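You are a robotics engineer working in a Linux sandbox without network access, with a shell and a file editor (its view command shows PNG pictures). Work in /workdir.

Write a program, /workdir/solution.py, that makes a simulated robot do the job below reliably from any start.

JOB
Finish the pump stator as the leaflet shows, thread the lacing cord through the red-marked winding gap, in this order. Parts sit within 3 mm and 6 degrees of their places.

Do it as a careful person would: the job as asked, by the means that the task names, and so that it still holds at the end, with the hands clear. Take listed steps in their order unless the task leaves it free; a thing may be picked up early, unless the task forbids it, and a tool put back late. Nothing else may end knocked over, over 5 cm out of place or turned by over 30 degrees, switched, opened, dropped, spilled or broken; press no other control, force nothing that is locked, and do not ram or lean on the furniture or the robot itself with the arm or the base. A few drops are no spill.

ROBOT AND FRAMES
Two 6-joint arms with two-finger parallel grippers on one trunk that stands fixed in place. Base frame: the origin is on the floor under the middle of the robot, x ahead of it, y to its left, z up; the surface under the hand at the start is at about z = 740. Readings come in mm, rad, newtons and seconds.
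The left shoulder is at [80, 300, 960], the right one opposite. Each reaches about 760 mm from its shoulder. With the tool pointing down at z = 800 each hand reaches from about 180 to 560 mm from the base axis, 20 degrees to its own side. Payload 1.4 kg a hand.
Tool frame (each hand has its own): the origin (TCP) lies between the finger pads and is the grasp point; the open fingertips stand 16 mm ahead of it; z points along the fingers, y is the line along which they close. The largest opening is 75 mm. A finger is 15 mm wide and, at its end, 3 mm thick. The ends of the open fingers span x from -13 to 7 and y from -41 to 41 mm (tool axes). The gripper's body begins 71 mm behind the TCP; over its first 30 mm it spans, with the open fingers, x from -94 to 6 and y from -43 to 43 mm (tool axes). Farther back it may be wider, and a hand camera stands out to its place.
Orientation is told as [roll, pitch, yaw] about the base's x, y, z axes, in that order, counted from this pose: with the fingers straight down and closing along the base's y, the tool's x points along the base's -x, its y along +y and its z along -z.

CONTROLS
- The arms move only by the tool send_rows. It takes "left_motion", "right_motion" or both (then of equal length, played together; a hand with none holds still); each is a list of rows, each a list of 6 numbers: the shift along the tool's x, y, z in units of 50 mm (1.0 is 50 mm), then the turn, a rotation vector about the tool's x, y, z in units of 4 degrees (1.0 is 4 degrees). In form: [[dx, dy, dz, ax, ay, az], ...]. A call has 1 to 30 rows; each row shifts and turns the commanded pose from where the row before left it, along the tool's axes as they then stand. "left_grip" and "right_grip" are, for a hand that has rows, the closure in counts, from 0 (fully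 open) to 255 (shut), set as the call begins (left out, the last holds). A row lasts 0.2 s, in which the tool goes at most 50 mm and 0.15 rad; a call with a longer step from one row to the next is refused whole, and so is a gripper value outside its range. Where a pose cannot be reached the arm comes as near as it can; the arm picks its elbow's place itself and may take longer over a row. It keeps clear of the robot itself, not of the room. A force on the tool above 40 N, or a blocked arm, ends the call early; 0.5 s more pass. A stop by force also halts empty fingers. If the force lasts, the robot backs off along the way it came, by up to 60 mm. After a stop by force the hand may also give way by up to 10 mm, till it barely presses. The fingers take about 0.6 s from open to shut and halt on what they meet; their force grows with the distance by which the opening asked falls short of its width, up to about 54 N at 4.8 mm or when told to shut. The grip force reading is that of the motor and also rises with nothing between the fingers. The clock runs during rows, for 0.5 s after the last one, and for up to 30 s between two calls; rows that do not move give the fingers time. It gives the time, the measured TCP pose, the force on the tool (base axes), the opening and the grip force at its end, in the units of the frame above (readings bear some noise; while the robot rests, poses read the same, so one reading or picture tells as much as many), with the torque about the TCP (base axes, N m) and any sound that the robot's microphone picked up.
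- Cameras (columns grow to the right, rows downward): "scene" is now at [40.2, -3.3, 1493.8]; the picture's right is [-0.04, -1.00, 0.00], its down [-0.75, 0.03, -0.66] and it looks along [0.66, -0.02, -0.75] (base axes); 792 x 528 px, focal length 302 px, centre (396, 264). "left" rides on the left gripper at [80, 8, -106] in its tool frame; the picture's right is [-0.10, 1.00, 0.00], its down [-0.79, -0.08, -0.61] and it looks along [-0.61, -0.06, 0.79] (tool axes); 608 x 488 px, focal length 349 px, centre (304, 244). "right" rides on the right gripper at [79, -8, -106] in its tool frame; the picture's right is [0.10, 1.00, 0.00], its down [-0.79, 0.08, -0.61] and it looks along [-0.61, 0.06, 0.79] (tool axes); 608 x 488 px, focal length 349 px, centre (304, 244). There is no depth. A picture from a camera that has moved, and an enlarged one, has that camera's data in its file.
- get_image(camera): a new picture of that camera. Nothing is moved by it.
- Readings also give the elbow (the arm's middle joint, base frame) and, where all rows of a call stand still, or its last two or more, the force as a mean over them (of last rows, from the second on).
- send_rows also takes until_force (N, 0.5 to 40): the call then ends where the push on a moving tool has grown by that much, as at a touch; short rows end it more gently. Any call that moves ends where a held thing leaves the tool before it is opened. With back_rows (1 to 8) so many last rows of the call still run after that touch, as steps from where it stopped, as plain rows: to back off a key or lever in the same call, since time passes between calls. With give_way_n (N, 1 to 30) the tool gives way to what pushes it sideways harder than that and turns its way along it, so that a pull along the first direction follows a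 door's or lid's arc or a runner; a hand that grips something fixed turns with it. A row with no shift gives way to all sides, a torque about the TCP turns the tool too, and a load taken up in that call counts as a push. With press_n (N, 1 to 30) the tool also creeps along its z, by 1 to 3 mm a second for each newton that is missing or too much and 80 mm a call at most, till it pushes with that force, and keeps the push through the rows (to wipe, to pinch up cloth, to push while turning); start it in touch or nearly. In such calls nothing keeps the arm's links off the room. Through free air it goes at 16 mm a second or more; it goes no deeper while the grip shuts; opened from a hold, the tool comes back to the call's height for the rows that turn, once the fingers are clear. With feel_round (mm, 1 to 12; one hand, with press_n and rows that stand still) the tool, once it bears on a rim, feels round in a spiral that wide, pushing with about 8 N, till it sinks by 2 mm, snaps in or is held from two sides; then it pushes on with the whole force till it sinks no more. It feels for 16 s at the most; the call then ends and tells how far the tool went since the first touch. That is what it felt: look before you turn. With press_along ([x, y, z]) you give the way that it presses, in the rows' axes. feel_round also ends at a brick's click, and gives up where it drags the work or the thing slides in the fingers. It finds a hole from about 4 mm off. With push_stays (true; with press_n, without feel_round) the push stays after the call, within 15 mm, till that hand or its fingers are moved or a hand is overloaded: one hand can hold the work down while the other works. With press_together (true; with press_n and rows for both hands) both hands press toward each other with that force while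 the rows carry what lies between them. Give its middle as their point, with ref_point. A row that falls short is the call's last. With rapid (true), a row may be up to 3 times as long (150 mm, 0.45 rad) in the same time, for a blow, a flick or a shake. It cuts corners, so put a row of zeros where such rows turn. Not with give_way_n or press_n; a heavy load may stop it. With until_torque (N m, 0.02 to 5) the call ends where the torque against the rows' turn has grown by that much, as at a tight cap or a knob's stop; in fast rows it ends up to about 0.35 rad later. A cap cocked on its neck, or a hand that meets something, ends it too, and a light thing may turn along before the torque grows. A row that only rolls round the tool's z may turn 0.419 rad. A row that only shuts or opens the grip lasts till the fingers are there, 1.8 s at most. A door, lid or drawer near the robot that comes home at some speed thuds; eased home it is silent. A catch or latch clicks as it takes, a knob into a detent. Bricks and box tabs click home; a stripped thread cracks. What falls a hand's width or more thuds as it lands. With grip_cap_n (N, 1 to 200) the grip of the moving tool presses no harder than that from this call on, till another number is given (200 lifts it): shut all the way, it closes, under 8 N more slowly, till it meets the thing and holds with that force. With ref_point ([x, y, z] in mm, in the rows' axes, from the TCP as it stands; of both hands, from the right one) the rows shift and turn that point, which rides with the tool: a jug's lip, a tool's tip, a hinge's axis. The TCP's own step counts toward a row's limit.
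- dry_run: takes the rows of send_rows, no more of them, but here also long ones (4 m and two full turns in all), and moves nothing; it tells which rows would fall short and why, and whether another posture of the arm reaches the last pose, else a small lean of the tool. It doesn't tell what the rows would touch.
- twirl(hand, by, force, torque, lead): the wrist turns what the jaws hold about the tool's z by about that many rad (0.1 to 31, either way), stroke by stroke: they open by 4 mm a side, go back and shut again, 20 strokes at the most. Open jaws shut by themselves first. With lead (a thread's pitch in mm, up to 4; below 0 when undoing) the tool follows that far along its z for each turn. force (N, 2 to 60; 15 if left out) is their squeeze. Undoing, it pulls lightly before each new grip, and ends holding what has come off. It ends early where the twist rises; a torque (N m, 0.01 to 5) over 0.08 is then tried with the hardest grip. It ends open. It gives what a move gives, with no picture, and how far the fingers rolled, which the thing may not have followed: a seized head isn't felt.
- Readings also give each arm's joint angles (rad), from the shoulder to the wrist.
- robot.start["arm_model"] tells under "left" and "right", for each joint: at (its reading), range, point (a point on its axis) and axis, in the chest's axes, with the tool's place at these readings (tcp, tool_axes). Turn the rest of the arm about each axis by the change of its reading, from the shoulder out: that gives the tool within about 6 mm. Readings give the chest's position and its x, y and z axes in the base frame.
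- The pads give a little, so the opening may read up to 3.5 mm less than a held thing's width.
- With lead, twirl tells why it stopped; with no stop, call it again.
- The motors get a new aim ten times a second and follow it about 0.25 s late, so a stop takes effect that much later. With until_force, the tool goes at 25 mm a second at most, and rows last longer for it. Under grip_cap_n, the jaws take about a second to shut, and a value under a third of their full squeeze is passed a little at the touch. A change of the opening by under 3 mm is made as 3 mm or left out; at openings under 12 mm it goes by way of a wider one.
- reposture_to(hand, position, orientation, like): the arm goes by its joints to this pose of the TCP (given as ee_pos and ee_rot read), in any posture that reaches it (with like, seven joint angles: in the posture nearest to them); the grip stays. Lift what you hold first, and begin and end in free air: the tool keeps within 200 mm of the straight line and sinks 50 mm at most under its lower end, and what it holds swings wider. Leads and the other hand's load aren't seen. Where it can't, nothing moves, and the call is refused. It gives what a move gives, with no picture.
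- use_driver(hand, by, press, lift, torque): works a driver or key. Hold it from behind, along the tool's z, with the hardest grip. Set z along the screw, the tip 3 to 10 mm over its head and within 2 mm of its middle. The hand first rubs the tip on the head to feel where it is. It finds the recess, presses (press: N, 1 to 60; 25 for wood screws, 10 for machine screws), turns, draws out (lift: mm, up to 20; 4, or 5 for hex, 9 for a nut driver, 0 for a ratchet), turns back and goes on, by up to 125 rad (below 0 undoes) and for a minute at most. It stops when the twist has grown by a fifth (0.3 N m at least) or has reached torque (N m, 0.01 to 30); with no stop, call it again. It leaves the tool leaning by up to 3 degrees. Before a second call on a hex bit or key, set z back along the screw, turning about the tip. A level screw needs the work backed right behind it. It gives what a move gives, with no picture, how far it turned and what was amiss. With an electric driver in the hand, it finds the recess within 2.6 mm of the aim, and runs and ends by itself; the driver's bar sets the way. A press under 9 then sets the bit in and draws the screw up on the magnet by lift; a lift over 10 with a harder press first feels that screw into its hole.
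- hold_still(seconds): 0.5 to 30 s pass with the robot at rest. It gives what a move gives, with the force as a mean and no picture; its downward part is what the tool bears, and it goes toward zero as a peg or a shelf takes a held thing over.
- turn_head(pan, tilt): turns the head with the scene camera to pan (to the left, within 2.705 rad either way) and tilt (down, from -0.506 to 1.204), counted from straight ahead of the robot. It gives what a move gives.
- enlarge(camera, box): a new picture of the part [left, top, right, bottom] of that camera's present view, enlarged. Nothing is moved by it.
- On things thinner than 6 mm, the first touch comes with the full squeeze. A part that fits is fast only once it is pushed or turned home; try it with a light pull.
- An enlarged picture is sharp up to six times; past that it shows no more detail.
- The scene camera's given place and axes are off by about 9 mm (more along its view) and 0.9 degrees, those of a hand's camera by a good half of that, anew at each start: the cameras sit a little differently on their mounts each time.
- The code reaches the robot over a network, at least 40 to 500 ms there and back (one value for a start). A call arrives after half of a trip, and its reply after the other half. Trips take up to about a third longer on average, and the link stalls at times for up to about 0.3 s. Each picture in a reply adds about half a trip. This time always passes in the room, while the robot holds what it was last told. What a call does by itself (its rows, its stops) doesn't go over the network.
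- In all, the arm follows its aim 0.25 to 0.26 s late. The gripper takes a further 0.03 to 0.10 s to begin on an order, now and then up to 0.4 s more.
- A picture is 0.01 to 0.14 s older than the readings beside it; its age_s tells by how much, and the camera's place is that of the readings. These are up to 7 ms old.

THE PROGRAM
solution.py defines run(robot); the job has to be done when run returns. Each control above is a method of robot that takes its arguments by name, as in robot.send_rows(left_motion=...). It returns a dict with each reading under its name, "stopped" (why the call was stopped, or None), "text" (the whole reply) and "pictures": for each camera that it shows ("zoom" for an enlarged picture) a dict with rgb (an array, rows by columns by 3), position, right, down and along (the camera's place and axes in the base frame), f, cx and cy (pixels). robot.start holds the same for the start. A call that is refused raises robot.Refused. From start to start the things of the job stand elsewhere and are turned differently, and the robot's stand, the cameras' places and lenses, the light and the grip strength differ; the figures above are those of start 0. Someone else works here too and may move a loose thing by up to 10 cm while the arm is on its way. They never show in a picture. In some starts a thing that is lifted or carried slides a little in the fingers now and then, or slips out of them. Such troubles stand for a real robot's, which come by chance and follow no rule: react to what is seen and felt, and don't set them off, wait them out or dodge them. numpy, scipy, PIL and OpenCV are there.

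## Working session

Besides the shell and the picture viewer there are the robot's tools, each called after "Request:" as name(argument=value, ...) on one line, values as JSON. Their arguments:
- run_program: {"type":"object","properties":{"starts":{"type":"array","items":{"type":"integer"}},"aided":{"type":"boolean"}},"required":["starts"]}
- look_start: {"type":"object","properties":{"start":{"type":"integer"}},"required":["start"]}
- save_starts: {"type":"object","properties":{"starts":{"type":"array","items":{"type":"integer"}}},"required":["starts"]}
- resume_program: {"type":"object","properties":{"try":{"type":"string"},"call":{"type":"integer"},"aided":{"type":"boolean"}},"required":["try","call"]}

Start 0 reads:
time: 0.0
left_ee_pos: [399.0, 302.2, 882.6]
left_ee_rot: [0.003, -0.003, 0.002]
left_wrist_force: [-0.4, 1.0, 0.9]
left_torque: [-0.01, 0.01, -0.03]
left_opening: 74.9
left_grip_force: 0.1
left_joint angles: [-0.003, 0.473, 0.0, 1.627, 1.038, 1.574, -0.002]
left_elbow: [199.9, 301.1, 1194.9]
right_ee_pos: [399.0, -301.6, 883.1]
right_ee_rot: [-0.004, -0.004, -0.002]
right_wrist_force: [-0.2, 0.1, -0.9]
right_torque: [0.0, -0.01, -0.01]
right_opening: 74.9
right_grip_force: 0.1
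right_joint angles: [-0.003, 0.475, 0.0, 1.623, 1.04, 1.574, -0.002]
right_elbow: [201.0, -299.8, 1194.9]
chest position: [-0.0, -0.1, 959.9]
chest axes: [[1.0, 0.0, 0.0], [0.0, 1.0, 0.0], [0.0, 0.0, 1.0]]
head pan, tilt: [-0.037, 0.855]
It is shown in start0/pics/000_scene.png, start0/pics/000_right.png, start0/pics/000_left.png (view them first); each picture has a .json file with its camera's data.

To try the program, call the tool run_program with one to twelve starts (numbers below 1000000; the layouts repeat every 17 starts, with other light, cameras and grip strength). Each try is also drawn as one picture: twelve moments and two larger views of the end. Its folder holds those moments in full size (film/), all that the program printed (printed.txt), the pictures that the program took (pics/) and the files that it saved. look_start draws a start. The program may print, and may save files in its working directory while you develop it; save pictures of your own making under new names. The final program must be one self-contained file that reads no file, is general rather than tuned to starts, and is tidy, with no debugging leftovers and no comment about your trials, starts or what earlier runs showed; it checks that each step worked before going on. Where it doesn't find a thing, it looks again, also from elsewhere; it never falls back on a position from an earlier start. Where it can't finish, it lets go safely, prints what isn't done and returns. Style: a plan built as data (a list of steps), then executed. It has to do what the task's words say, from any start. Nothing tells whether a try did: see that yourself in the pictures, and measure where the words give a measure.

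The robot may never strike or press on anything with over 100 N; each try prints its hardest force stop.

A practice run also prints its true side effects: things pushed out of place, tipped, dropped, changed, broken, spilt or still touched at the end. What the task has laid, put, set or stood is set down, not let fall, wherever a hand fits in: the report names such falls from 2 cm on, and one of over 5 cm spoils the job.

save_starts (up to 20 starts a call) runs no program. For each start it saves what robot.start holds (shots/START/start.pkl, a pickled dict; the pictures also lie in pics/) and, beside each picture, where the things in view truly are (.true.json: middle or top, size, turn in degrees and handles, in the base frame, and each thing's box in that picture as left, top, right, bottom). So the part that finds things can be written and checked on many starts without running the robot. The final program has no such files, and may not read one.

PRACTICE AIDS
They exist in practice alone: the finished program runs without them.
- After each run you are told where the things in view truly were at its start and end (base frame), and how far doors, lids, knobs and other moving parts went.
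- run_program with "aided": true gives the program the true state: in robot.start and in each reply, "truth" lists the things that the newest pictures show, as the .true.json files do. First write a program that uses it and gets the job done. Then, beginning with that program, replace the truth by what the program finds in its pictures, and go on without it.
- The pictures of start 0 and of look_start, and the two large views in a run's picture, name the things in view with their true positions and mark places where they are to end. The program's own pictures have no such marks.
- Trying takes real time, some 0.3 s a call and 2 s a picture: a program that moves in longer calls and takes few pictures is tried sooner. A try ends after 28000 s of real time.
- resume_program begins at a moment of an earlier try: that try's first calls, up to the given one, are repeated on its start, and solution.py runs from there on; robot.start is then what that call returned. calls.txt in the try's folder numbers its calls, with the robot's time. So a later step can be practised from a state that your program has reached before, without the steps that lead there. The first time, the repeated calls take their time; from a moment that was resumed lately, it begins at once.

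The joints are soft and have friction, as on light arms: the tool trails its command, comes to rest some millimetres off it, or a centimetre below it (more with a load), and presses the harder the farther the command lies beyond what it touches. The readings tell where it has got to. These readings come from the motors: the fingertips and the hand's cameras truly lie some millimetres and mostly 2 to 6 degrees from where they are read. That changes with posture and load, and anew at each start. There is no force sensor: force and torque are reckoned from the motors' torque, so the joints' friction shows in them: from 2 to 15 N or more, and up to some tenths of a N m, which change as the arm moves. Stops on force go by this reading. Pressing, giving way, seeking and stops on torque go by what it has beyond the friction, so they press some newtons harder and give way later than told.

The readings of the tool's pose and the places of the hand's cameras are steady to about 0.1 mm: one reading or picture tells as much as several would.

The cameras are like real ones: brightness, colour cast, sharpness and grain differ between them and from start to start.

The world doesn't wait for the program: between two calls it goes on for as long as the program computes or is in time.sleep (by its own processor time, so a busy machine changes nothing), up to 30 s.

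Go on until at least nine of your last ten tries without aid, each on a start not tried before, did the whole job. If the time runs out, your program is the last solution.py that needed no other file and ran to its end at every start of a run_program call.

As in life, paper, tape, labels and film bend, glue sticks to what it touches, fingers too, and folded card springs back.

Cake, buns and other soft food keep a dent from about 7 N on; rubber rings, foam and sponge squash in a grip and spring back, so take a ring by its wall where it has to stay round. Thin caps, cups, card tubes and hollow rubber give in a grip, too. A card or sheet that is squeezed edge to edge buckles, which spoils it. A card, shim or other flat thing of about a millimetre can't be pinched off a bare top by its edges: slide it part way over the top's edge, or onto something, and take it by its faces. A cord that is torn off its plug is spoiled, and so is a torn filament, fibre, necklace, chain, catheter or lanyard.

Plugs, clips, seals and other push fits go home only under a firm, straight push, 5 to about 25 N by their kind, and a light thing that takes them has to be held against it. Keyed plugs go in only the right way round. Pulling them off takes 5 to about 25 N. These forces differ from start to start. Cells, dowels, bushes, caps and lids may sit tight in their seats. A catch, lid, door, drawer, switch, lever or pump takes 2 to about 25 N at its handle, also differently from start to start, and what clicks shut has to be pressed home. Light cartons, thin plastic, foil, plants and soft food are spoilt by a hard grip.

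```bash
cd /workdir; ls -laR . | head -50; cat start0/pics/*.json; nproc; free -g; python3 -V
```

```text
.:
total 16
drwxr-xr-x  4 agent agent 4096 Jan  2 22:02 .
drwxr-xr-x 22 root  root  4096 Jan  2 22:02 ..
drwxr-xr-x  2 agent agent 4096 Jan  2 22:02 pics
drwxr-xr-x  3 agent agent 4096 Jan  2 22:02 start0

./pics:
total 8
drwxr-xr-x 2 agent agent 4096 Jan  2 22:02 .
drwxr-xr-x 4 agent agent 4096 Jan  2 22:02 ..

./start0:
total 12
drwxr-xr-x 3 agent agent 4096 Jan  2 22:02 .
drwxr-xr-x 4 agent agent 4096 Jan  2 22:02 ..
drwxr-xr-x 2 agent agent 4096 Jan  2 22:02 pics

./start0/pics:
total 1236
drwxr-xr-x 2 agent agent   4096 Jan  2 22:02 .
drwxr-xr-x 3 agent agent   4096 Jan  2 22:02 ..
-rw-r--r-- 1 agent agent    194 Jan  1  1970 000_left.json
-rw-r--r-- 1 agent agent 316744 Jan  1  1970 000_left.png
-rw-r--r-- 1 agent agent    196 Jan  1  1970 000_right.json
-rw-r--r-- 1 agent agent 309838 Jan  1  1970 000_right.png
-rw-r--r-- 1 agent agent    194 Jan  1  1970 000_scene.json
-rw-r--r-- 1 agent agent 611836 Jan  1  1970 000_scene.png
{"position": [320.3, 309.0, 988.6], "right": [0.0952, 0.9955, 0.005], "down": [0.785, -0.0782, 0.6146], "along": [0.6122, -0.0546, -0.7888], "f": 349.4, "cx": 304.0, "cy": 244.0, "age_s": 0.049}{"position": [318.7, -309.0, 988.5], "right": [-0.0955, 0.9954, -0.0025], "down": [0.7857, 0.077, 0.6138], "along": [0.6112, 0.0566, -0.7895], "f": 349.4, "cx": 304.0, "cy": 244.0, "age_s": 0.028}{"position": [40.2, -3.3, 1493.8], "right": [-0.0375, -0.9993, 0.0], "down": [-0.7544, 0.0283, -0.6558], "along": [0.6554, -0.0246, -0.7549], "f": 302.5, "cx": 396.0, "cy": 264.0, "age_s": 0.04}2
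               total        used        free      shared  buff/cache   available
Mem:               3           0           3           0           0           3
Swap:              0           0           0
Python 3.13.15
```

View /workdir/start0/pics/000_scene.png

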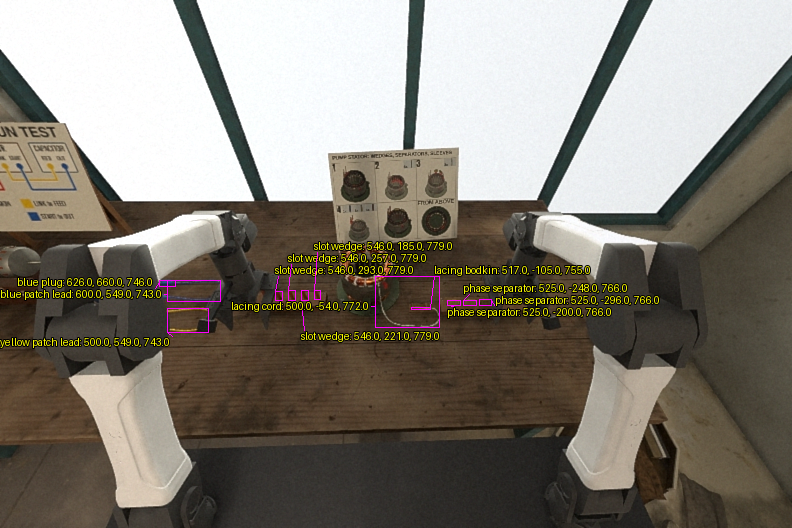

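View /workdir/start0/pics/000_left.png

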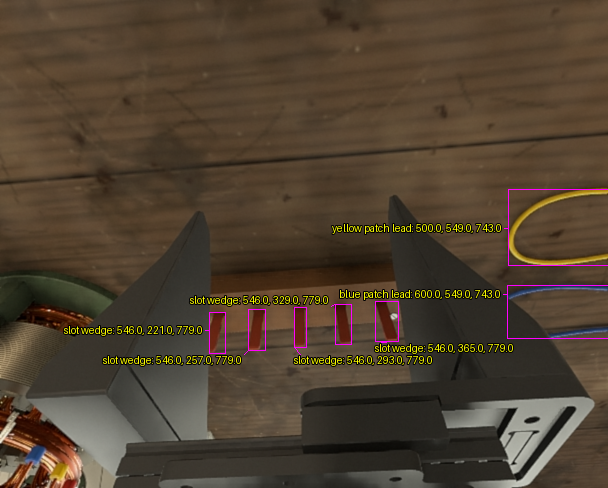

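View /workdir/start0/pics/000_right.png

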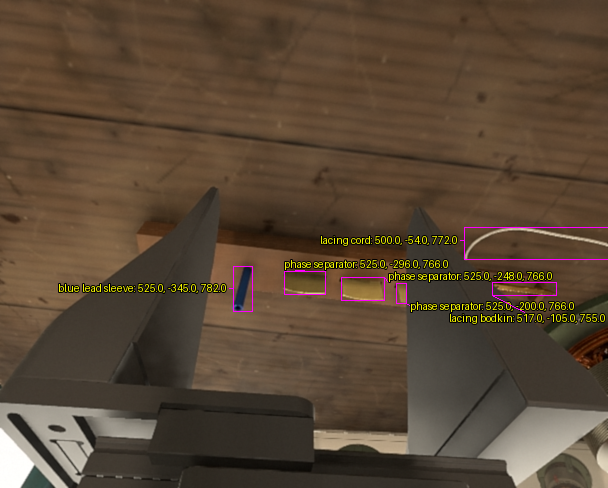

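Request:
save_starts(starts=[0,1,2,3,4,5,6,7,8,9,10,11,12,13,14,15,16])

```text
shots/0: start.pkl, pics/000_scene.true.json, pics/000_right.true.json, pics/000_left.true.json
shots/1: start.pkl, pics/000_scene.true.json, pics/000_right.true.json, pics/000_left.true.json
shots/2: start.pkl, pics/000_scene.true.json, pics/000_right.true.json, pics/000_left.true.json
shots/3: start.pkl, pics/000_scene.true.json, pics/000_right.true.json, pics/000_left.true.json
shots/4: start.pkl, pics/000_scene.true.json, pics/000_right.true.json, pics/000_left.true.json
shots/5: start.pkl, pics/000_scene.true.json, pics/000_right.true.json, pics/000_left.true.json
shots/6: start.pkl, pics/000_scene.true.json, pics/000_right.true.json, pics/000_left.true.json
shots/7: start.pkl, pics/000_scene.true.json, pics/000_right.true.json, pics/000_left.true.json
shots/8: start.pkl, pics/000_scene.true.json, pics/000_right.true.json, pics/000_left.true.json
shots/9: start.pkl, pics/000_scene.true.json, pics/000_right.true.json, pics/000_left.true.json
shots/10: start.pkl, pics/000_scene.true.json, pics/000_right.true.json, pics/000_left.true.json
shots/11: start.pkl, pics/000_scene.true.json, pics/000_right.true.json, pics/000_left.true.json
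shots/12: start.pkl, pics/000_scene.true.json, pics/000_right.true.json, pics/000_left.true.json
shots/13: start.pkl, pics/000_scene.true.json, pics/000_right.true.json, pics/000_left.true.json
shots/14: start.pkl, pics/000_scene.true.json, pics/000_right.true.json, pics/000_left.true.json
shots/15: start.pkl, pics/000_scene.true.json, pics/000_right.true.json, pics/000_left.true.json
shots/16: start.pkl, pics/000_scene.true.json, pics/000_right.true.json, pics/000_left.true.json
```

```bash
cd /workdir; cat > solution.py <<'EOF'
import numpy as np
from PIL import Image
def run(robot):
    print(robot.start.keys())
    print(robot.start['text'])
    print(robot.start['arm_model'])
    print([m for m in dir(robot)])
    for box in ([320,140,470,240],[326,150,396,200],[390,150,460,200],[326,195,396,245],[390,195,460,245],[320,240,452,328],[220,260,340,340],[420,260,540,340]):
        r=robot.enlarge(camera='scene',box=box)
        print(r['text'])
        print({k:(v.shape if k=='rgb' else v) for k,v in r['pictures']['zoom'].items()})
EOF
```

```text
(no output)
```

Request:
run_program(starts=[0], aided=true)

```text
start 0: the program ran to its end; ended at 2 s after 8 calls; force stops 0; side effects: none; picture: runs/002_start0/film.png
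truly, at the start (base frame, mm): slot wedge middle [546.0, 365.0, 779.0], turned -90.0 degrees; slot wedge middle [546.0, 329.0, 779.0], turned -90.0 degrees; slot wedge middle [546.0, 293.0, 779.0], turned -90.0 degrees; slot wedge middle [546.0, 257.0, 779.0], turned -90.0 degrees; slot wedge middle [546.0, 221.0, 779.0], turned -90.0 degrees; slot wedge middle [546.0, 185.0, 779.0], turned -90.0 degrees; phase separator middle [525.0, -200.0, 766.0], turned -90.0 degrees; phase separator middle [525.0, -248.0, 766.0], turned -90.0 degrees; phase separator middle [525.0, -296.0, 766.0], turned -90.0 degrees; blue lead sleeve middle [525.0, -345.0, 782.0], turned -90.0 degrees; lacing cord middle [500.0, -54.0, 772.0]; red-marked winding gap top [554.0, 4.0, 843.0], turned -45.0 degrees; lacing bodkin middle [517.0, -105.0, 755.0], turned -91.0 degrees; yellow patch lead middle [500.0, 549.0, 743.0]; blue patch lead middle [600.0, 549.0, 743.0]; blue plug middle [626.0, 660.0, 746.0], turned 0.0 degrees
truly, at the end (base frame, mm): slot wedge middle [546.0, 365.0, 779.0], turned -90.0 degrees; slot wedge middle [546.0, 329.0, 779.0], turned -90.0 degrees; slot wedge middle [546.0, 293.0, 779.0], turned -90.0 degrees; slot wedge middle [546.0, 257.0, 779.0], turned -90.0 degrees; slot wedge middle [546.0, 221.0, 779.0], turned -90.0 degrees; slot wedge middle [546.0, 185.0, 779.0], turned -90.0 degrees; phase separator middle [525.0, -200.0, 766.0], turned -90.0 degrees; phase separator middle [525.0, -248.0, 766.0], turned -90.0 degrees; phase separator middle [525.0, -296.0, 766.0], turned -90.0 degrees; red lead sleeve middle [525.0, -382.0, 782.0], turned -90.0 degrees; blue lead sleeve middle [525.0, -345.0, 782.0], turned -90.0 degrees; lacing cord middle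 [500.0, -54.0, 772.0]; red-marked winding gap top [554.0, 4.0, 843.0], turned -45.0 degrees; lacing bodkin middle [517.0, -105.0, 755.0], turned -91.0 degrees; yellow patch lead middle [500.0, 549.0, 743.0]; blue patch lead middle [600.0, 549.0, 743.0]
 '__str__', '__subclasshook__', '__weakref__', '_answer', '_n', 'start']
5.28 times; it has an f, cx and cy of its own
{'position': array([  40.2,   -3.3, 1493.8]), 'right': array([-0.0375, -0.9993,  0.    ]), 'down': array([-0.7544,  0.0283, -0.6558]), 'along': array([ 0.6554, -0.0246, -0.7549]), 'f': 1597.2, 'cx': 401.3, 'cy': 654.7, 'age_s': 0.027, 'rgb': (528, 792, 3)}
10.56 times; it has an f, cx and cy of its own
{'position': array([  40.2,   -3.3, 1493.8]), 'right': array([-0.0375, -0.9993,  0.    ]), 'down': array([-0.7544,  0.0283, -0.6558]), 'along': array([ 0.6554, -0.0246, -0.7549]), 'f': 3194.4, 'cx': 765.6, 'cy': 1203.8, 'age_s': 0.041, 'rgb': (528, 792, 3)}
10.56 times; it has an f, cx and cy of its own
{'position': array([  40.2,   -3.3, 1493.8]), 'right': array([-0.0375, -0.9993,  0.    ]), 'down': array([-0.7544,  0.0283, -0.6558]), 'along': array([ 0.6554, -0.0246, -0.7549]), 'f': 3194.4, 'cx': 89.8, 'cy': 1203.8, 'age_s': 0.045, 'rgb': (528, 792, 3)}
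10.56 times; it has an f, cx and cy of its own
{'position': array([  40.2,   -3.3, 1493.8]), 'right': array([-0.0375, -0.9993,  0.    ]), 'down': array([-0.7544,  0.0283, -0.6558]), 'along': array([ 0.6554, -0.0246, -0.7549]), 'f': 3194.4, 'cx': 765.6, 'cy': 728.6, 'age_s': 0.02, 'rgb': (528, 792, 3)}
10.56 times; it has an f, cx and cy of its own
{'position': array([  40.2,   -3.3, 1493.8]), 'right': array([-0.0375, -0.9993,  0.    ]), 'down': array([-0.7544,  0.0283, -0.6558]), 'along': array([ 0.6554, -0.0246, -0.7549]), 'f': 3194.4, 'cx': 89.8, 'cy': 728.6, 'age_s': 0.034, 'rgb': (528, 792, 3)}
6.00 times; it has an f, cx and cy of its own
{'position': array([  40.2,   -3.3, 1493.8]), 'right': array([-0.0375, -0.9993,  0.    ]), 'down': array([-0.7544,  0.0283, -0.6558]), 'along': array([ 0.6554, -0.0246, -0.7549]), 'f': 1815.0, 'cx': 456.0, 'cy': 144.0, 'age_s': 0.038, 'rgb': (528, 792, 3)}
6.60 times; it has an f, cx and cy of its own
{'position': array([  40.2,   -3.3, 1493.8]), 'right': array([-0.0375, -0.9993,  0.    ]), 'down': array([-0.7544,  0.0283, -0.6558]), 'along': array([ 0.6554, -0.0246, -0.7549]), 'f': 1996.5, 'cx': 1161.6, 'cy': 26.4, 'age_s': 0.019, 'rgb': (528, 792, 3)}
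6.60 times; it has an f, cx and cy of its own
{'position': array([  40.2,   -3.3, 1493.8]), 'right': array([-0.0375, -0.9993,  0.    ]), 'down': array([-0.7544,  0.0283, -0.6558]), 'along': array([ 0.6554, -0.0246, -0.7549]), 'f': 1996.5, 'cx': -158.4, 'cy': 26.4, 'age_s': 0.046, 'rgb': (528, 792, 3)}
```

```bash
cd /workdir; ls -R runs | head -60; cat runs/002_start0/printed.txt | head -60; cat runs/002_start0/calls.txt; cat shots/0/pics/000_scene.true.json
```

```text
runs:
002_start0

runs/002_start0:
calls.txt
film
film.png
pics
printed.txt
solution.py

runs/002_start0/film:
00_0s.png
01_0s.png
02_0s.png
03_0s.png
04_0s.png
05_0s.png
06_2s.png
07_2s.png
08_2s.png
09_2s.png
10_2s.png
11_2s.png

runs/002_start0/pics:
000_left.json
000_left.png
000_right.json
000_right.png
000_scene.json
000_scene.png
001_zoom.json
001_zoom.png
002_zoom.json
002_zoom.png
003_zoom.json
003_zoom.png
004_zoom.json
004_zoom.png
005_zoom.json
005_zoom.png
006_zoom.json
006_zoom.png
007_zoom.json
007_zoom.png
008_zoom.json
008_zoom.png
dict_keys(['stopped', 'text', 'time', 'left_ee_pos', 'left_ee_rot', 'left_wrist_force', 'left_torque', 'left_opening', 'left_grip_force', 'left_joint angles', 'left_elbow', 'right_ee_pos', 'right_ee_rot', 'right_wrist_force', 'right_torque', 'right_opening', 'right_grip_force', 'right_joint angles', 'right_elbow', 'chest position', 'chest axes', 'head pan, tilt', 'truth', 'pictures', 'arm_model'])
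time: 0.0
left_ee_pos: [399.0, 302.2, 882.6]
left_ee_rot: [0.003, -0.003, 0.002]
left_wrist_force: [-0.4, 1.0, 0.9]
left_torque: [-0.01, 0.01, -0.03]
left_opening: 74.9
left_grip_force: 0.1
left_joint angles: [-0.003, 0.473, 0.0, 1.627, 1.038, 1.574, -0.002]
left_elbow: [199.9, 301.1, 1194.9]
right_ee_pos: [399.0, -301.6, 883.1]
right_ee_rot: [-0.004, -0.004, -0.002]
right_wrist_force: [-0.2, 0.1, -0.9]
right_torque: [0.0, -0.01, -0.01]
right_opening: 74.9
right_grip_force: 0.1
right_joint angles: [-0.003, 0.475, 0.0, 1.623, 1.04, 1.574, -0.002]
right_elbow: [201.0, -299.8, 1194.9]
chest position: [-0.0, -0.1, 959.9]
chest axes: [[1.0, 0.0, 0.0], [0.0, 1.0, 0.0], [0.0, 0.0, 1.0]]
head pan, tilt: [-0.037, 0.855]
{'left': {'at': [-0.00419, 0.47281, 0.00017, 1.62734, 1.0376, 1.57446, -0.00192], 'range': [[-2.58309, 3.01942], [-1.53589, 2.05949], [0.0, 0.0], [0.03491, 3.05433], [-1.53589, 1.53589], [0.03491, 3.10669], [-2.05949, 2.05949]], 'point': [[60.0, 300.0, -40.9], [80.0, 300.1, 0.0], [80.0, 300.1, 0.0], [200.2, 300.6, 235.0], [442.0, 301.6, 163.1], [481.8, 301.8, 89.3], [442.4, 301.8, 53.8]], 'axis': [[0.0, 0.0, -1.0], [-0.0043, 1.0, 0.0], [0.0, 0.0, 0.0], [-0.0043, 1.0, 0.0], [-0.0043, 1.0, 0.0], [1.0, 0.0043, 0.0038], [-0.0038, -0.0038, 1.0]], 'slides': [False, False, False, False, False, False, False], 'tcp': [398.9, 302.2, -77.4], 'tool_axes': [[-1.0, -0.0024, -0.0038], [-0.0024, 1.0, 0.0037], [0.0038, 0.0038, -1.0]]}, 'right': {'at': [-0.00367, 0.47421, 0.0, 1.62385, 1.04074, 1.57394, -0.00157], 'range': [[-2.58309, 3.01942], [-1.53589, 2.05949], [0.0, 0.0], [0.03491, 3.05433], [-1.53589, 1.53589], [0.03491, 3.10669], [-2.05949, 2.05949]], 'point': [[60.0, -300.0, -40.9], [80.0, -300.0, 0.0], [80.0, -300.0, 0.0], [200.5, -300.5, 234.9], [442.4, -301.4, 163.4], [482.2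, -301.5, 89.6], [442.7, -301.5, 54.1]], 'axis': [[0.0, 0.0, 1.0], [0.0036, 1.0, 0.0], [0.0, 0.0, 0.0], [0.0036, 1.0, 0.0], [0.0036, 1.0, 0.0], [-1.0, 0.0036, -0.0027], [0.0027, -0.0032, -1.0]], 'slides': [False, False, False, False, False, False, False], 'tcp': [399.1, -301.8, -77.0], 'tool_axes': [[-1.0, 0.002, -0.0027], [0.002, 1.0, -0.0032], [0.0027, -0.0032, -1.0]]}}
['Refused', '__class__', '__copy__', '__deepcopy__', '__delattr__', '__dict__', '__dir__', '__doc__', '__eq__', '__firstlineno__', '__format__', '__ge__', '__getattr__', '__getattribute__', '__getstate__', '__gt__', '__hash__', '__init__', '__init_subclass__', '__le__', '__lt__', '__module__', '__ne__', '__new__', '__reduce__', '__reduce_ex__', '__repr__', '__setattr__', '__sizeof__', '__static_attributes__', '__str__', '__subclasshook__', '__weakref__', '_answer', '_n', 'start']
5.28 times; it has an f, cx and cy of its own
{'position': array([  40.2,   -3.3, 1493.8]), 'right': array([-0.0375, -0.9993,  0.    ]), 'down': array([-0.7544,  0.0283, -0.6558]), 'along': array([ 0.6554, -0.0246, -0.7549]), 'f': 1597.2, 'cx': 401.3, 'cy': 654.7, 'age_s': 0.027, 'rgb': (528, 792, 3)}
10.56 times; it has an f, cx and cy of its own
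{'position': array([  40.2,   -3.3, 1493.8]), 'right': array([-0.0375, -0.9993,  0.    ]), 'down': array([-0.7544,  0.0283, -0.6558]), 'along': array([ 0.6554, -0.0246, -0.7549]), 'f': 3194.4, 'cx': 765.6, 'cy': 1203.8, 'age_s': 0.041, 'rgb': (528, 792, 3)}
10.56 times; it has an f, cx and cy of its own
{'position': array([  40.2,   -3.3, 1493.8]), 'right': array([-0.0375, -0.9993,  0.    ]), 'down': array([-0.7544,  0.0283, -0.6558]), 'along': array([ 0.6554, -0.0246, -0.7549]), 'f': 3194.4, 'cx': 89.8, 'cy': 1203.8, 'age_s': 0.045, 'rgb': (528, 792, 3)}
10.56 times; it has an f, cx and cy of its own
{'position': array([  40.2,   -3.3, 1493.8]), 'right': array([-0.0375, -0.9993,  0.    ]), 'down': array([-0.7544,  0.0283, -0.6558]), 'along': array([ 0.6554, -0.0246, -0.7549]), 'f': 3194.4, 'cx': 765.6, 'cy': 728.6, 'age_s': 0.02, 'rgb': (528, 792, 3)}
10.56 times; it has an f, cx and cy of its own
{'position': array([  40.2,   -3.3, 1493.8]), 'right': array([-0.0375, -0.9993,  0.    ]), 'down': array([-0.7544,  0.0283, -0.6558]), 'along': array([ 0.6554, -0.0246, -0.7549]), 'f': 3194.4, 'cx': 89.8, 'cy': 728.6, 'age_s': 0.034, 'rgb': (528, 792, 3)}
6.00 times; it has an f, cx and cy of its own
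{'position': array([  40.2,   -3.3, 1493.8]), 'right': array([-0.0375, -0.9993,  0.    ]), 'down': array([-0.7544,  0.0283, -0.6558]), 'along': array([ 0.6554, -0.0246, -0.7549]), 'f': 1815.0, 'cx': 456.0, 'cy': 144.0, 'age_s': 0.038, 'rgb': (528, 792, 3)}
6.60 times; it has an f, cx and cy of its own
{'position': array([  40.2,   -3.3, 1493.8]), 'right': array([-0.0375, -0.9993,  0.    ]), 'down': array([-0.7544,  0.0283, -0.6558]), 'along': array([ 0.6554, -0.0246, -0.7549]), 'f': 1996.5, 'cx': 1161.6, 'cy': 26.4, 'age_s': 0.019, 'rgb': (528, 792, 3)}
6.60 times; it has an f, cx and cy of its own
{'position': array([  40.2,   -3.3, 1493.8]), 'right': array([-0.0375, -0.9993,  0.    ]), 'down': array([-0.7544,  0.0283, -0.6558]), 'along': array([ 0.6554, -0.0246, -0.7549]), 'f': 1996.5, 'cx': -158.4, 'cy': 26.4, 'age_s': 0.046, 'rgb': (528, 792, 3)}
1 0.1 s enlarge
2 0.4 s enlarge
3 0.7 s enlarge
4 1.0 s enlarge
5 1.3 s enlarge
6 1.6 s enlarge
7 1.8 s enlarge
8 2.1 s enlarge
{"time_s": 0.0, "things": [{"name": "slot wedge", "centre": [546.0, 365.0, 779.0], "size": [9.0, 3.0, 62.0], "yaw": -90.0, "tilt": 2, "foot_top_z": [748.0, 810.0]}, {"name": "slot wedge", "centre": [546.0, 329.0, 779.0], "size": [9.0, 3.0, 62.0], "yaw": -90.0, "tilt": 2, "foot_top_z": [748.0, 810.0]}, {"name": "slot wedge", "centre": [546.0, 293.0, 779.0], "size": [9.0, 3.0, 62.0], "yaw": -90.0, "tilt": 2, "foot_top_z": [748.0, 810.0], "box": [275, 291, 282, 300]}, {"name": "slot wedge", "centre": [546.0, 257.0, 779.0], "size": [9.0, 3.0, 62.0], "yaw": -90.0, "tilt": 2, "foot_top_z": [748.0, 810.0], "box": [288, 290, 295, 300]}, {"name": "slot wedge", "centre": [546.0, 221.0, 779.0], "size": [9.0, 3.0, 62.0], "yaw": -90.0, "tilt": 2, "foot_top_z": [748.0, 810.0], "box": [301, 290, 308, 300]}, {"name":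 "slot wedge", "centre": [546.0, 185.0, 779.0], "size": [9.0, 3.0, 62.0], "yaw": -90.0, "tilt": 2, "foot_top_z": [748.0, 810.0], "box": [314, 290, 320, 299]}, {"name": "phase separator", "centre": [525.0, -200.0, 766.0], "size": [34.0, 3.0, 28.0], "yaw": -90.0, "tilt": 0, "foot_top_z": [752.0, 780.0], "box": [447, 300, 460, 305]}, {"name": "phase separator", "centre": [525.0, -248.0, 766.0], "size": [34.0, 3.0, 28.0], "yaw": -90.0, "tilt": 0, "foot_top_z": [752.0, 780.0], "box": [463, 300, 476, 305]}, {"name": "phase separator", "centre": [525.0, -296.0, 766.0], "size": [34.0, 3.0, 28.0], "yaw": -90.0, "tilt": 0, "foot_top_z": [752.0, 780.0], "box": [479, 299, 491, 305]}, {"name": "blue lead sleeve", "centre": [525.0, -345.0, 782.0], "size": [8.0, 8.0, 45.0], "yaw": -90.0, "tilt": 0, "foot_top_z": [760.0, 805.0]}, {"name": "lacing cord", "centre": [500.0, -54.0, 772.0], "corners": [[511.0, -155.0, 747.0], [551.0, 23.0, 862.0], [502.0, -5.0, 746.0], [471.0, -144.0, 741.0]], "top_z": 868.0, "box": [375, 276, 439, 327]}, {"name": "red-marked winding gap", "top": [554.0, 4.0, 843.0], "size": [13.0, 16.0], "yaw": -45.0}, {"name": "lacing bodkin", "centre": [517.0, -105.0, 755.0], "size": [58.0, 5.0, 3.0], "yaw": -91.0, "tilt": 0, "foot_top_z": [754.0, 757.0], "box": [411, 307, 430, 309]}, {"name": "yellow patch lead", "centre": [500.0, 549.0, 743.0], "corners": [[478.0, 490.0, 742.0], [522.0, 490.0, 742.0], [526.0, 631.0, 746.0], [474.0, 631.0, 746.0]], "top_z": 746.0, "box": [167, 308, 208, 332]}, {"name": "blue patch lead", "centre": [600.0, 549.0, 743.0], "corners": [[578.0, 490.0, 742.0], [622.0, 490.0, 742.0], [626.0, 631.0, 746.0], [574.0, 631.0, 746.0]], "top_z": 746.0, "box": [167, 280, 220, 301]}, {"name": "blue plug", "centre": [626.0, 660.0, 746.0], "size": [13.0,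 13.0, 60.0], "yaw": 0.0, "tilt": 90, "foot_top_z": [740.0, 753.0], "box": [159, 280, 175, 286]}]}
```

View /workdir/runs/002_start0/pics/001_zoom.png

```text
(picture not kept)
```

View /workdir/runs/002_start0/pics/006_zoom.png

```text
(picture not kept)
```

View /workdir/runs/002_start0/film.png

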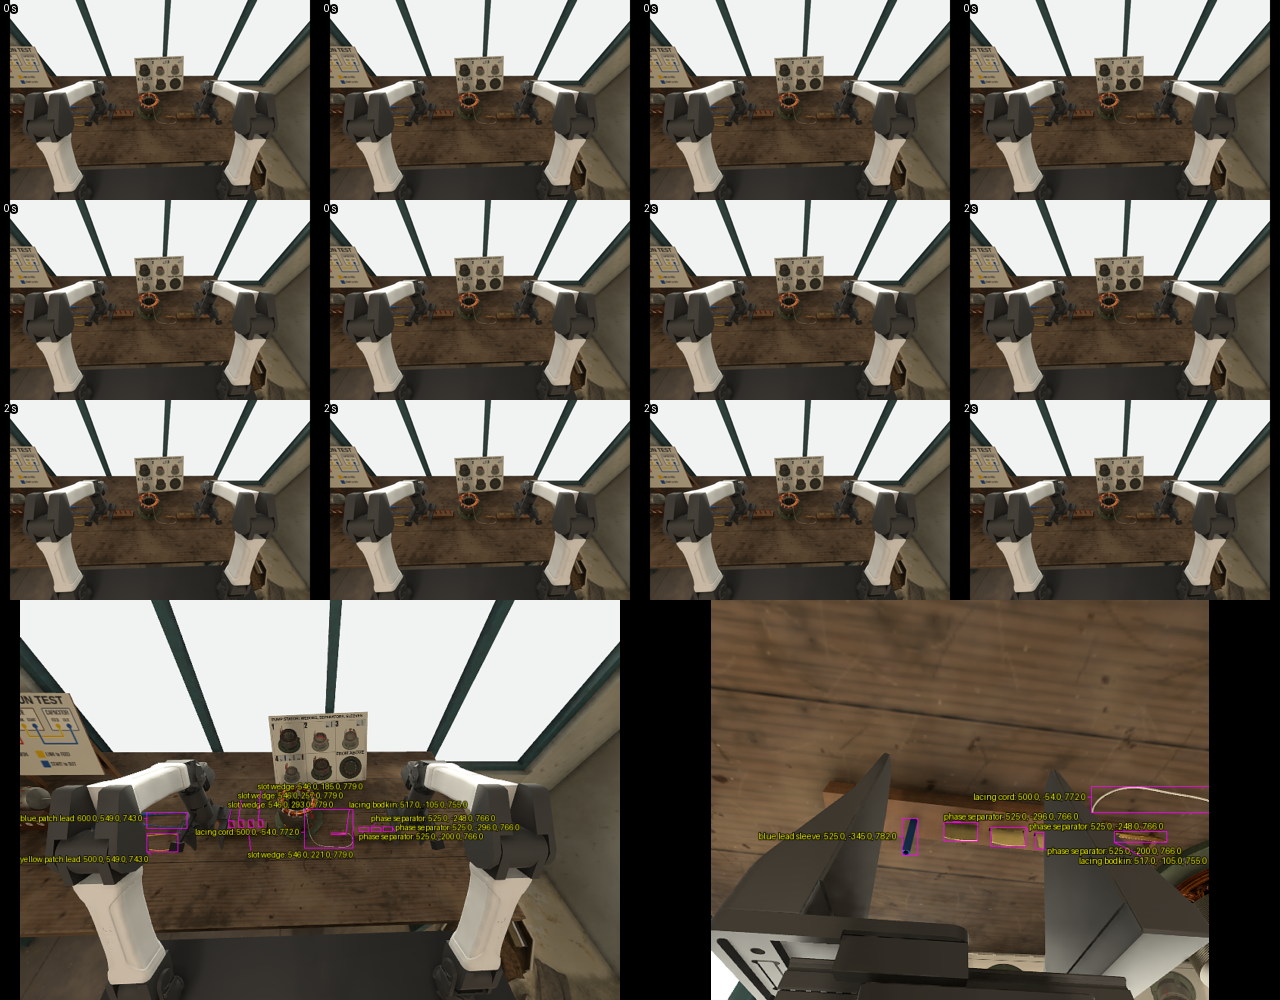

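View /workdir/runs/002_start0/pics/002_zoom.png

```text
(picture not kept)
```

View /workdir/runs/002_start0/pics/003_zoom.png

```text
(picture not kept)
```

View /workdir/runs/002_start0/pics/004_zoom.png

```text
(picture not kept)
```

View /workdir/runs/002_start0/pics/005_zoom.png

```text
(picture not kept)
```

```bash
cd /workdir; cat > /tmp/a.py <<'EOF'
import json,pickle,numpy as np
for s in range(17):
    d=pickle.load(open(f'shots/{s}/start.pkl','rb'))
    th={}
    for c in ('scene','left','right'):
        for t in json.load(open(f'shots/{s}/pics/000_{c}.true.json'))['things']:
            th[(t['name'],tuple(t.get('centre',t.get('top'))))]=t
    print('---',s,d['left_ee_pos'],d['right_ee_pos'],d['chest position'],d['head pan, tilt'], d['pictures']['scene']['position'], d['pictures']['scene']['f'],d['pictures']['left']['f'],d['pictures']['right']['f'])
    by={}
    for (n,c),t in th.items():
        if any(k in n for k in('wedge','separ','sleeve','gap','bodkin')):
            by.setdefault(n,[]).append((*[int(x) for x in c],t.get('yaw')))
        else: by.setdefault('other',[]).append(n)
    for n in by: print('  ',n,by[n])
EOF
python3 /tmp/a.py
```

```text
--- 0 [399.0, 302.2, 882.6] [399.0, -301.6, 883.1] [-0.0, -0.1, 959.9] [-0.037, 0.855] [  40.2   -3.3 1493.8] 302.5 349.4 349.4
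   slot wedge [(546, 365, 779, -90.0), (546, 329, 779, -90.0), (546, 293, 779, -90.0), (546, 257, 779, -90.0), (546, 221, 779, -90.0), (546, 185, 779, -90.0)]
   phase separator [(525, -200, 766, -90.0), (525, -248, 766, -90.0), (525, -296, 766, -90.0)]
   blue lead sleeve [(525, -345, 782, -90.0)]
   other ['lacing cord', 'yellow patch lead', 'blue patch lead', 'blue plug']
   red-marked winding gap [(554, 4, 843, -45.0)]
   lacing bodkin [(517, -105, 755, -91.0)]
--- 1 [397.3, 303.0, 883.6] [398.4, -298.9, 883.2] [0.0, -0.0, 959.9] [0.185, 0.934] [  33.8   14.9 1487.2] 310.7 349.4 349.4
   slot wedge [(496, 365, 779, -90.0), (496, 329, 779, -90.0), (496, 293, 779, -90.0), (496, 257, 779, -90.0), (496, 221, 779, -90.0), (496, 185, 779, -90.0)]
   phase separator [(475, -200, 766, -90.0), (475, -248, 766, -90.0), (475, -296, 766, -90.0)]
   red lead sleeve [(475, -382, 782, -90.0)]
   yellow lead sleeve [(475, -419, 782, -90.0)]
   blue lead sleeve [(475, -345, 782, -90.0)]
   other ['lacing cord', 'yellow patch lead']
   red-marked winding gap [(504, 4, 843, -45.0)]
   lacing bodkin [(488, -113, 746, -91.0)]
--- 2 [395.1, 298.3, 887.5] [396.3, -301.6, 883.1] [0.2, -0.0, 959.9] [-0.035, 0.888] [  38.2   -3.  1491. ] 307.9 349.4 349.4
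   slot wedge [(496, 315, 779, -90.0), (496, 279, 779, -90.0), (496, 243, 779, -90.0), (496, 207, 779, -90.0), (496, 171, 779, -90.0), (496, 135, 779, -90.0)]
   phase separator [(475, -250, 766, -90.0), (475, -298, 766, -90.0), (475, -346, 766, -90.0)]
   red lead sleeve [(475, -432, 782, -90.0)]
   yellow lead sleeve [(475, -469, 782, -90.0)]
   blue lead sleeve [(475, -395, 782, -90.0)]
   other ['lacing cord', 'yellow patch lead']
   red-marked winding gap [(504, -46, 843, -45.0)]
   lacing bodkin [(481, -153, 755, -86.0)]
--- 3 [397.9, 302.1, 883.9] [394.0, -300.7, 883.1] [0.0, 0.0, 960.0] [-0.183, 1.068] [  24.3  -13.  1477. ] 361.2 349.4 349.4
   slot wedge [(546, 315, 779, -90.0), (546, 279, 779, -90.0), (546, 243, 779, -90.0), (546, 207, 779, -90.0), (546, 171, 779, -90.0), (546, 135, 779, -90.0)]
   phase separator [(525, -250, 766, -90.0), (525, -298, 766, -90.0), (525, -346, 766, -90.0)]
   red lead sleeve [(525, -432, 782, -90.0)]
   yellow lead sleeve [(525, -469, 782, -90.0)]
   other ['lacing cord', 'yellow patch lead', 'blue patch lead']
   red-marked winding gap [(554, -46, 843, -45.0)]
   lacing bodkin [(539, -152, 746, -94.0)]
--- 4 [398.5, 302.1, 883.6] [396.4, -302.1, 883.2] [-0.0, 0.0, 959.8] [-0.244, 1.012] [  27.4  -18.3 1481.1] 334.2 349.4 349.4
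   slot wedge [(496, 365, 779, -90.0), (496, 329, 779, -90.0), (496, 293, 779, -90.0), (496, 257, 779, -90.0), (496, 221, 779, -90.0), (496, 185, 779, -90.0)]
   phase separator [(475, -200, 766, -90.0), (475, -248, 766, -90.0), (475, -296, 766, -90.0)]
   red lead sleeve [(475, -382, 782, -90.0)]
   yellow lead sleeve [(475, -419, 782, -90.0)]
   blue lead sleeve [(475, -345, 782, -90.0)]
   other ['lacing cord', 'yellow patch lead']
   red-marked winding gap [(504, 4, 843, -45.0)]
   lacing bodkin [(479, -106, 755, -87.0)]
--- 5 [394.8, 298.7, 887.8] [397.7, -302.3, 883.2] [0.1, 0.0, 960.0] [0.03, 0.958] [  33.6    2.4 1485.3] 296.6 349.4 349.4
   slot wedge [(496, 365, 779, -90.0), (496, 329, 779, -90.0), (496, 293, 779, -90.0), (496, 257, 779, -90.0), (496, 221, 779, -90.0), (496, 185, 779, -90.0)]
   phase separator [(475, -200, 766, -90.0), (475, -248, 766, -90.0), (475, -296, 766, -90.0)]
   red lead sleeve [(475, -382, 782, -90.0)]
   yellow lead sleeve [(475, -419, 782, -90.0)]
   blue lead sleeve [(475, -345, 782, -90.0)]
   other ['lacing cord', 'yellow patch lead']
   red-marked winding gap [(504, 4, 843, -45.0)]
   lacing bodkin [(480, -117, 755, -86.0)]
--- 6 [308.0, 555.6, 889.2] [398.5, -301.0, 882.9] [-0.1, -0.1, 959.9] [0.07, 0.913] [  36.5    5.8 1489. ] 360.4 349.4 349.4
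   slot wedge [(496, 415, 779, -90.0), (496, 379, 779, -90.0), (496, 343, 779, -90.0), (496, 307, 779, -90.0), (496, 271, 779, -90.0), (496, 235, 779, -90.0)]
   phase separator [(475, -150, 766, -90.0), (475, -198, 766, -90.0), (475, -246, 766, -90.0)]
   red lead sleeve [(475, -332, 782, -90.0)]
   yellow lead sleeve [(475, -369, 782, -90.0)]
   blue lead sleeve [(475, -295, 782, -90.0)]
   other ['lacing cord', 'yellow patch lead', 'yellow plug']
   red-marked winding gap [(504, 54, 843, -45.0)]
--- 7 [397.7, 300.3, 883.4] [394.0, -303.4, 883.1] [-0.0, 0.0, 959.9] [0.255, 0.949] [  31.6   20.2 1486. ] 301.9 349.4 349.4
   slot wedge [(446, 465, 779, -90.0), (446, 429, 779, -90.0), (446, 393, 779, -90.0), (446, 357, 779, -90.0), (446, 321, 779, -90.0), (446, 285, 779, -90.0)]
   phase separator [(425, -100, 766, -90.0), (425, -148, 766, -90.0), (425, -196, 766, -90.0)]
   red lead sleeve [(425, -282, 782, -90.0)]
   yellow lead sleeve [(425, -319, 782, -90.0)]
   blue lead sleeve [(425, -245, 782, -90.0)]
   other ['lacing cord', 'pump stator leaflet']
   red-marked winding gap [(454, 104, 843, -45.0)]
   lacing bodkin [(419, -19, 755, -89.0)]
--- 8 [397.3, 299.6, 883.6] [307.8, -561.7, 885.2] [0.0, 0.0, 960.1] [0.119, 0.902] [  36.7    9.9 1489.8] 325.2 349.4 349.4
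   slot wedge [(546, 315, 779, -90.0), (546, 279, 779, -90.0), (546, 243, 779, -90.0), (546, 207, 779, -90.0), (546, 171, 779, -90.0), (546, 135, 779, -90.0)]
   phase separator [(525, -250, 766, -90.0), (525, -298, 766, -90.0), (525, -346, 766, -90.0)]
   red lead sleeve [(525, -432, 782, -90.0)]
   yellow lead sleeve [(525, -469, 782, -90.0)]
   blue lead sleeve [(525, -395, 782, -90.0)]
   other ['lacing cord', 'yellow patch lead', 'blue patch lead']
   red-marked winding gap [(554, -46, 843, -45.0)]
--- 9 [397.3, 300.1, 883.4] [394.6, -299.7, 883.3] [-0.0, -0.1, 960.0] [0.117, 0.808] [  42.4   10.4 1497.9] 380.1 349.4 349.4
   slot wedge [(496, 365, 779, -90.0), (496, 329, 779, -90.0), (496, 293, 779, -90.0), (496, 257, 779, -90.0), (496, 221, 779, -90.0), (496, 185, 779, -90.0)]
   phase separator [(475, -200, 766, -90.0), (475, -248, 766, -90.0), (475, -296, 766, -90.0)]
   red lead sleeve [(475, -382, 782, -90.0)]
   yellow lead sleeve [(475, -419, 782, -90.0)]
   blue lead sleeve [(475, -345, 782, -90.0)]
   other ['lacing cord', 'yellow patch lead']
   red-marked winding gap [(504, 4, 843, -45.0)]
   lacing bodkin [(474, -108, 755, -86.0)]
--- 10 [397.5, 302.0, 884.1] [274.6, -582.5, 886.2] [0.1, -0.1, 960.1] [-0.342, 0.878] [  34.   -28.4 1491.9] 309.4 349.4 349.4
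   slot wedge [(496, 265, 779, -90.0), (496, 229, 779, -90.0), (496, 193, 779, -90.0), (496, 157, 779, -90.0), (496, 121, 779, -90.0), (496, 85, 779, -90.0)]
   phase separator [(475, -300, 766, -90.0), (475, -348, 766, -90.0), (475, -396, 766, -90.0)]
   red lead sleeve [(475, -482, 782, -90.0)]
   yellow lead sleeve [(475, -519, 782, -90.0)]
   blue lead sleeve [(475, -445, 782, -90.0)]
   other ['lacing cord', 'yellow patch lead', 'blue patch lead']
   red-marked winding gap [(504, -96, 843, -45.0)]
--- 11 [398.4, 301.0, 882.9] [282.8, -581.9, 883.6] [0.2, -0.0, 959.8] [-0.182, 0.955] [  37.5  -15.4 1478.3] 365.7 349.4 349.4
   slot wedge [(546, 265, 779, -90.0), (546, 229, 779, -90.0), (546, 193, 779, -90.0), (546, 157, 779, -90.0), (546, 121, 779, -90.0), (546, 85, 779, -90.0)]
   phase separator [(525, -300, 766, -90.0), (525, -348, 766, -90.0), (525, -396, 766, -90.0)]
   red lead sleeve [(525, -482, 782, -90.0)]
   yellow lead sleeve [(525, -519, 782, -90.0)]
   blue lead sleeve [(525, -445, 782, -90.0)]
   other ['lacing cord', 'yellow patch lead', 'blue patch lead']
   red-marked winding gap [(554, -96, 843, -45.0)]
--- 12 [308.8, 556.3, 884.9] [398.7, -300.7, 882.6] [0.0, -0.1, 960.0] [0.005, 0.991] [3.1200e+01 4.0000e-01 1.4827e+03] 323.6 349.4 349.4
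   slot wedge [(496, 415, 779, -90.0), (496, 379, 779, -90.0), (496, 343, 779, -90.0), (496, 307, 779, -90.0), (496, 271, 779, -90.0), (496, 235, 779, -90.0)]
   phase separator [(475, -150, 766, -90.0), (475, -198, 766, -90.0), (475, -246, 766, -90.0)]
   red lead sleeve [(475, -332, 782, -90.0)]
   yellow lead sleeve [(475, -369, 782, -90.0)]
   blue lead sleeve [(475, -295, 782, -90.0)]
   other ['lacing cord', 'yellow patch lead', 'yellow plug']
   red-marked winding gap [(504, 54, 843, -45.0)]
--- 13 [397.8, 298.9, 883.6] [398.2, -299.1, 883.2] [0.1, -0.1, 960.2] [-0.225, 0.819] [  40.3  -19.8 1497. ] 333.4 349.4 349.4
   slot wedge [(496, 365, 779, -90.0), (496, 329, 779, -90.0), (496, 293, 779, -90.0), (496, 257, 779, -90.0), (496, 221, 779, -90.0), (496, 185, 779, -90.0)]
   phase separator [(475, -200, 766, -90.0), (475, -248, 766, -90.0), (475, -296, 766, -90.0)]
   red lead sleeve [(475, -382, 782, -90.0)]
   yellow lead sleeve [(475, -419, 782, -90.0)]
   blue lead sleeve [(475, -345, 782, -90.0)]
   other ['lacing cord', 'yellow patch lead']
   red-marked winding gap [(504, 4, 843, -45.0)]
   lacing bodkin [(474, -102, 755, -95.0)]
--- 14 [400.7, 300.2, 884.2] [397.5, -301.4, 883.2] [-0.1, -0.1, 960.0] [0.052, 0.838] [  41.2    4.7 1495.4] 311.5 349.4 349.4
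   slot wedge [(546, 315, 779, -90.0), (546, 279, 779, -90.0), (546, 243, 779, -90.0), (546, 207, 779, -90.0), (546, 171, 779, -90.0), (546, 135, 779, -90.0)]
   phase separator [(525, -250, 766, -90.0), (525, -298, 766, -90.0), (525, -346, 766, -90.0)]
   red lead sleeve [(525, -432, 782, -90.0)]
   yellow lead sleeve [(525, -469, 782, -90.0)]
   other ['lacing cord', 'yellow patch lead', 'blue patch lead']
   red-marked winding gap [(554, -46, 843, -45.0)]
   lacing bodkin [(533, -153, 755, -92.0)]
--- 15 [394.4, 300.8, 889.9] [394.3, -300.8, 883.2] [-0.1, 0.1, 959.9] [0.187, 0.791] [  42.5   16.8 1499.5] 302.5 349.4 349.4
   slot wedge [(496, 329, 779, -90.0), (496, 293, 779, -90.0), (496, 257, 779, -90.0), (496, 221, 779, -90.0), (496, 185, 779, -90.0)]
   phase separator [(475, -200, 766, -90.0), (475, -248, 766, -90.0), (475, -296, 766, -90.0)]
   red lead sleeve [(475, -382, 782, -90.0)]
   yellow lead sleeve [(475, -419, 782, -90.0)]
   blue lead sleeve [(475, -345, 782, -90.0)]
   other ['lacing cord', 'yellow patch lead', 'blue patch lead']
   red-marked winding gap [(504, 4, 843, -45.0)]
   lacing bodkin [(473, -118, 754, -88.0)]
--- 16 [397.7, 298.4, 883.2] [396.8, -300.6, 883.4] [0.0, -0.0, 959.8] [0.192, 1.04] [  26.8   14.1 1478.1] 401.8 349.4 349.4
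   slot wedge [(446, 465, 779, -90.0), (446, 429, 779, -90.0), (446, 393, 779, -90.0), (446, 357, 779, -90.0), (446, 321, 779, -90.0), (446, 285, 779, -90.0)]
   phase separator [(425, -100, 766, -90.0), (425, -148, 766, -90.0), (425, -196, 766, -90.0)]
   red lead sleeve [(425, -282, 782, -90.0)]
   yellow lead sleeve [(425, -319, 782, -90.0)]
   blue lead sleeve [(425, -245, 782, -90.0)]
   other ['lacing cord', 'pump stator leaflet']
   red-marked winding gap [(454, 104, 843, -45.0)]
   lacing bodkin [(443, -6, 742, -90.0)]
```

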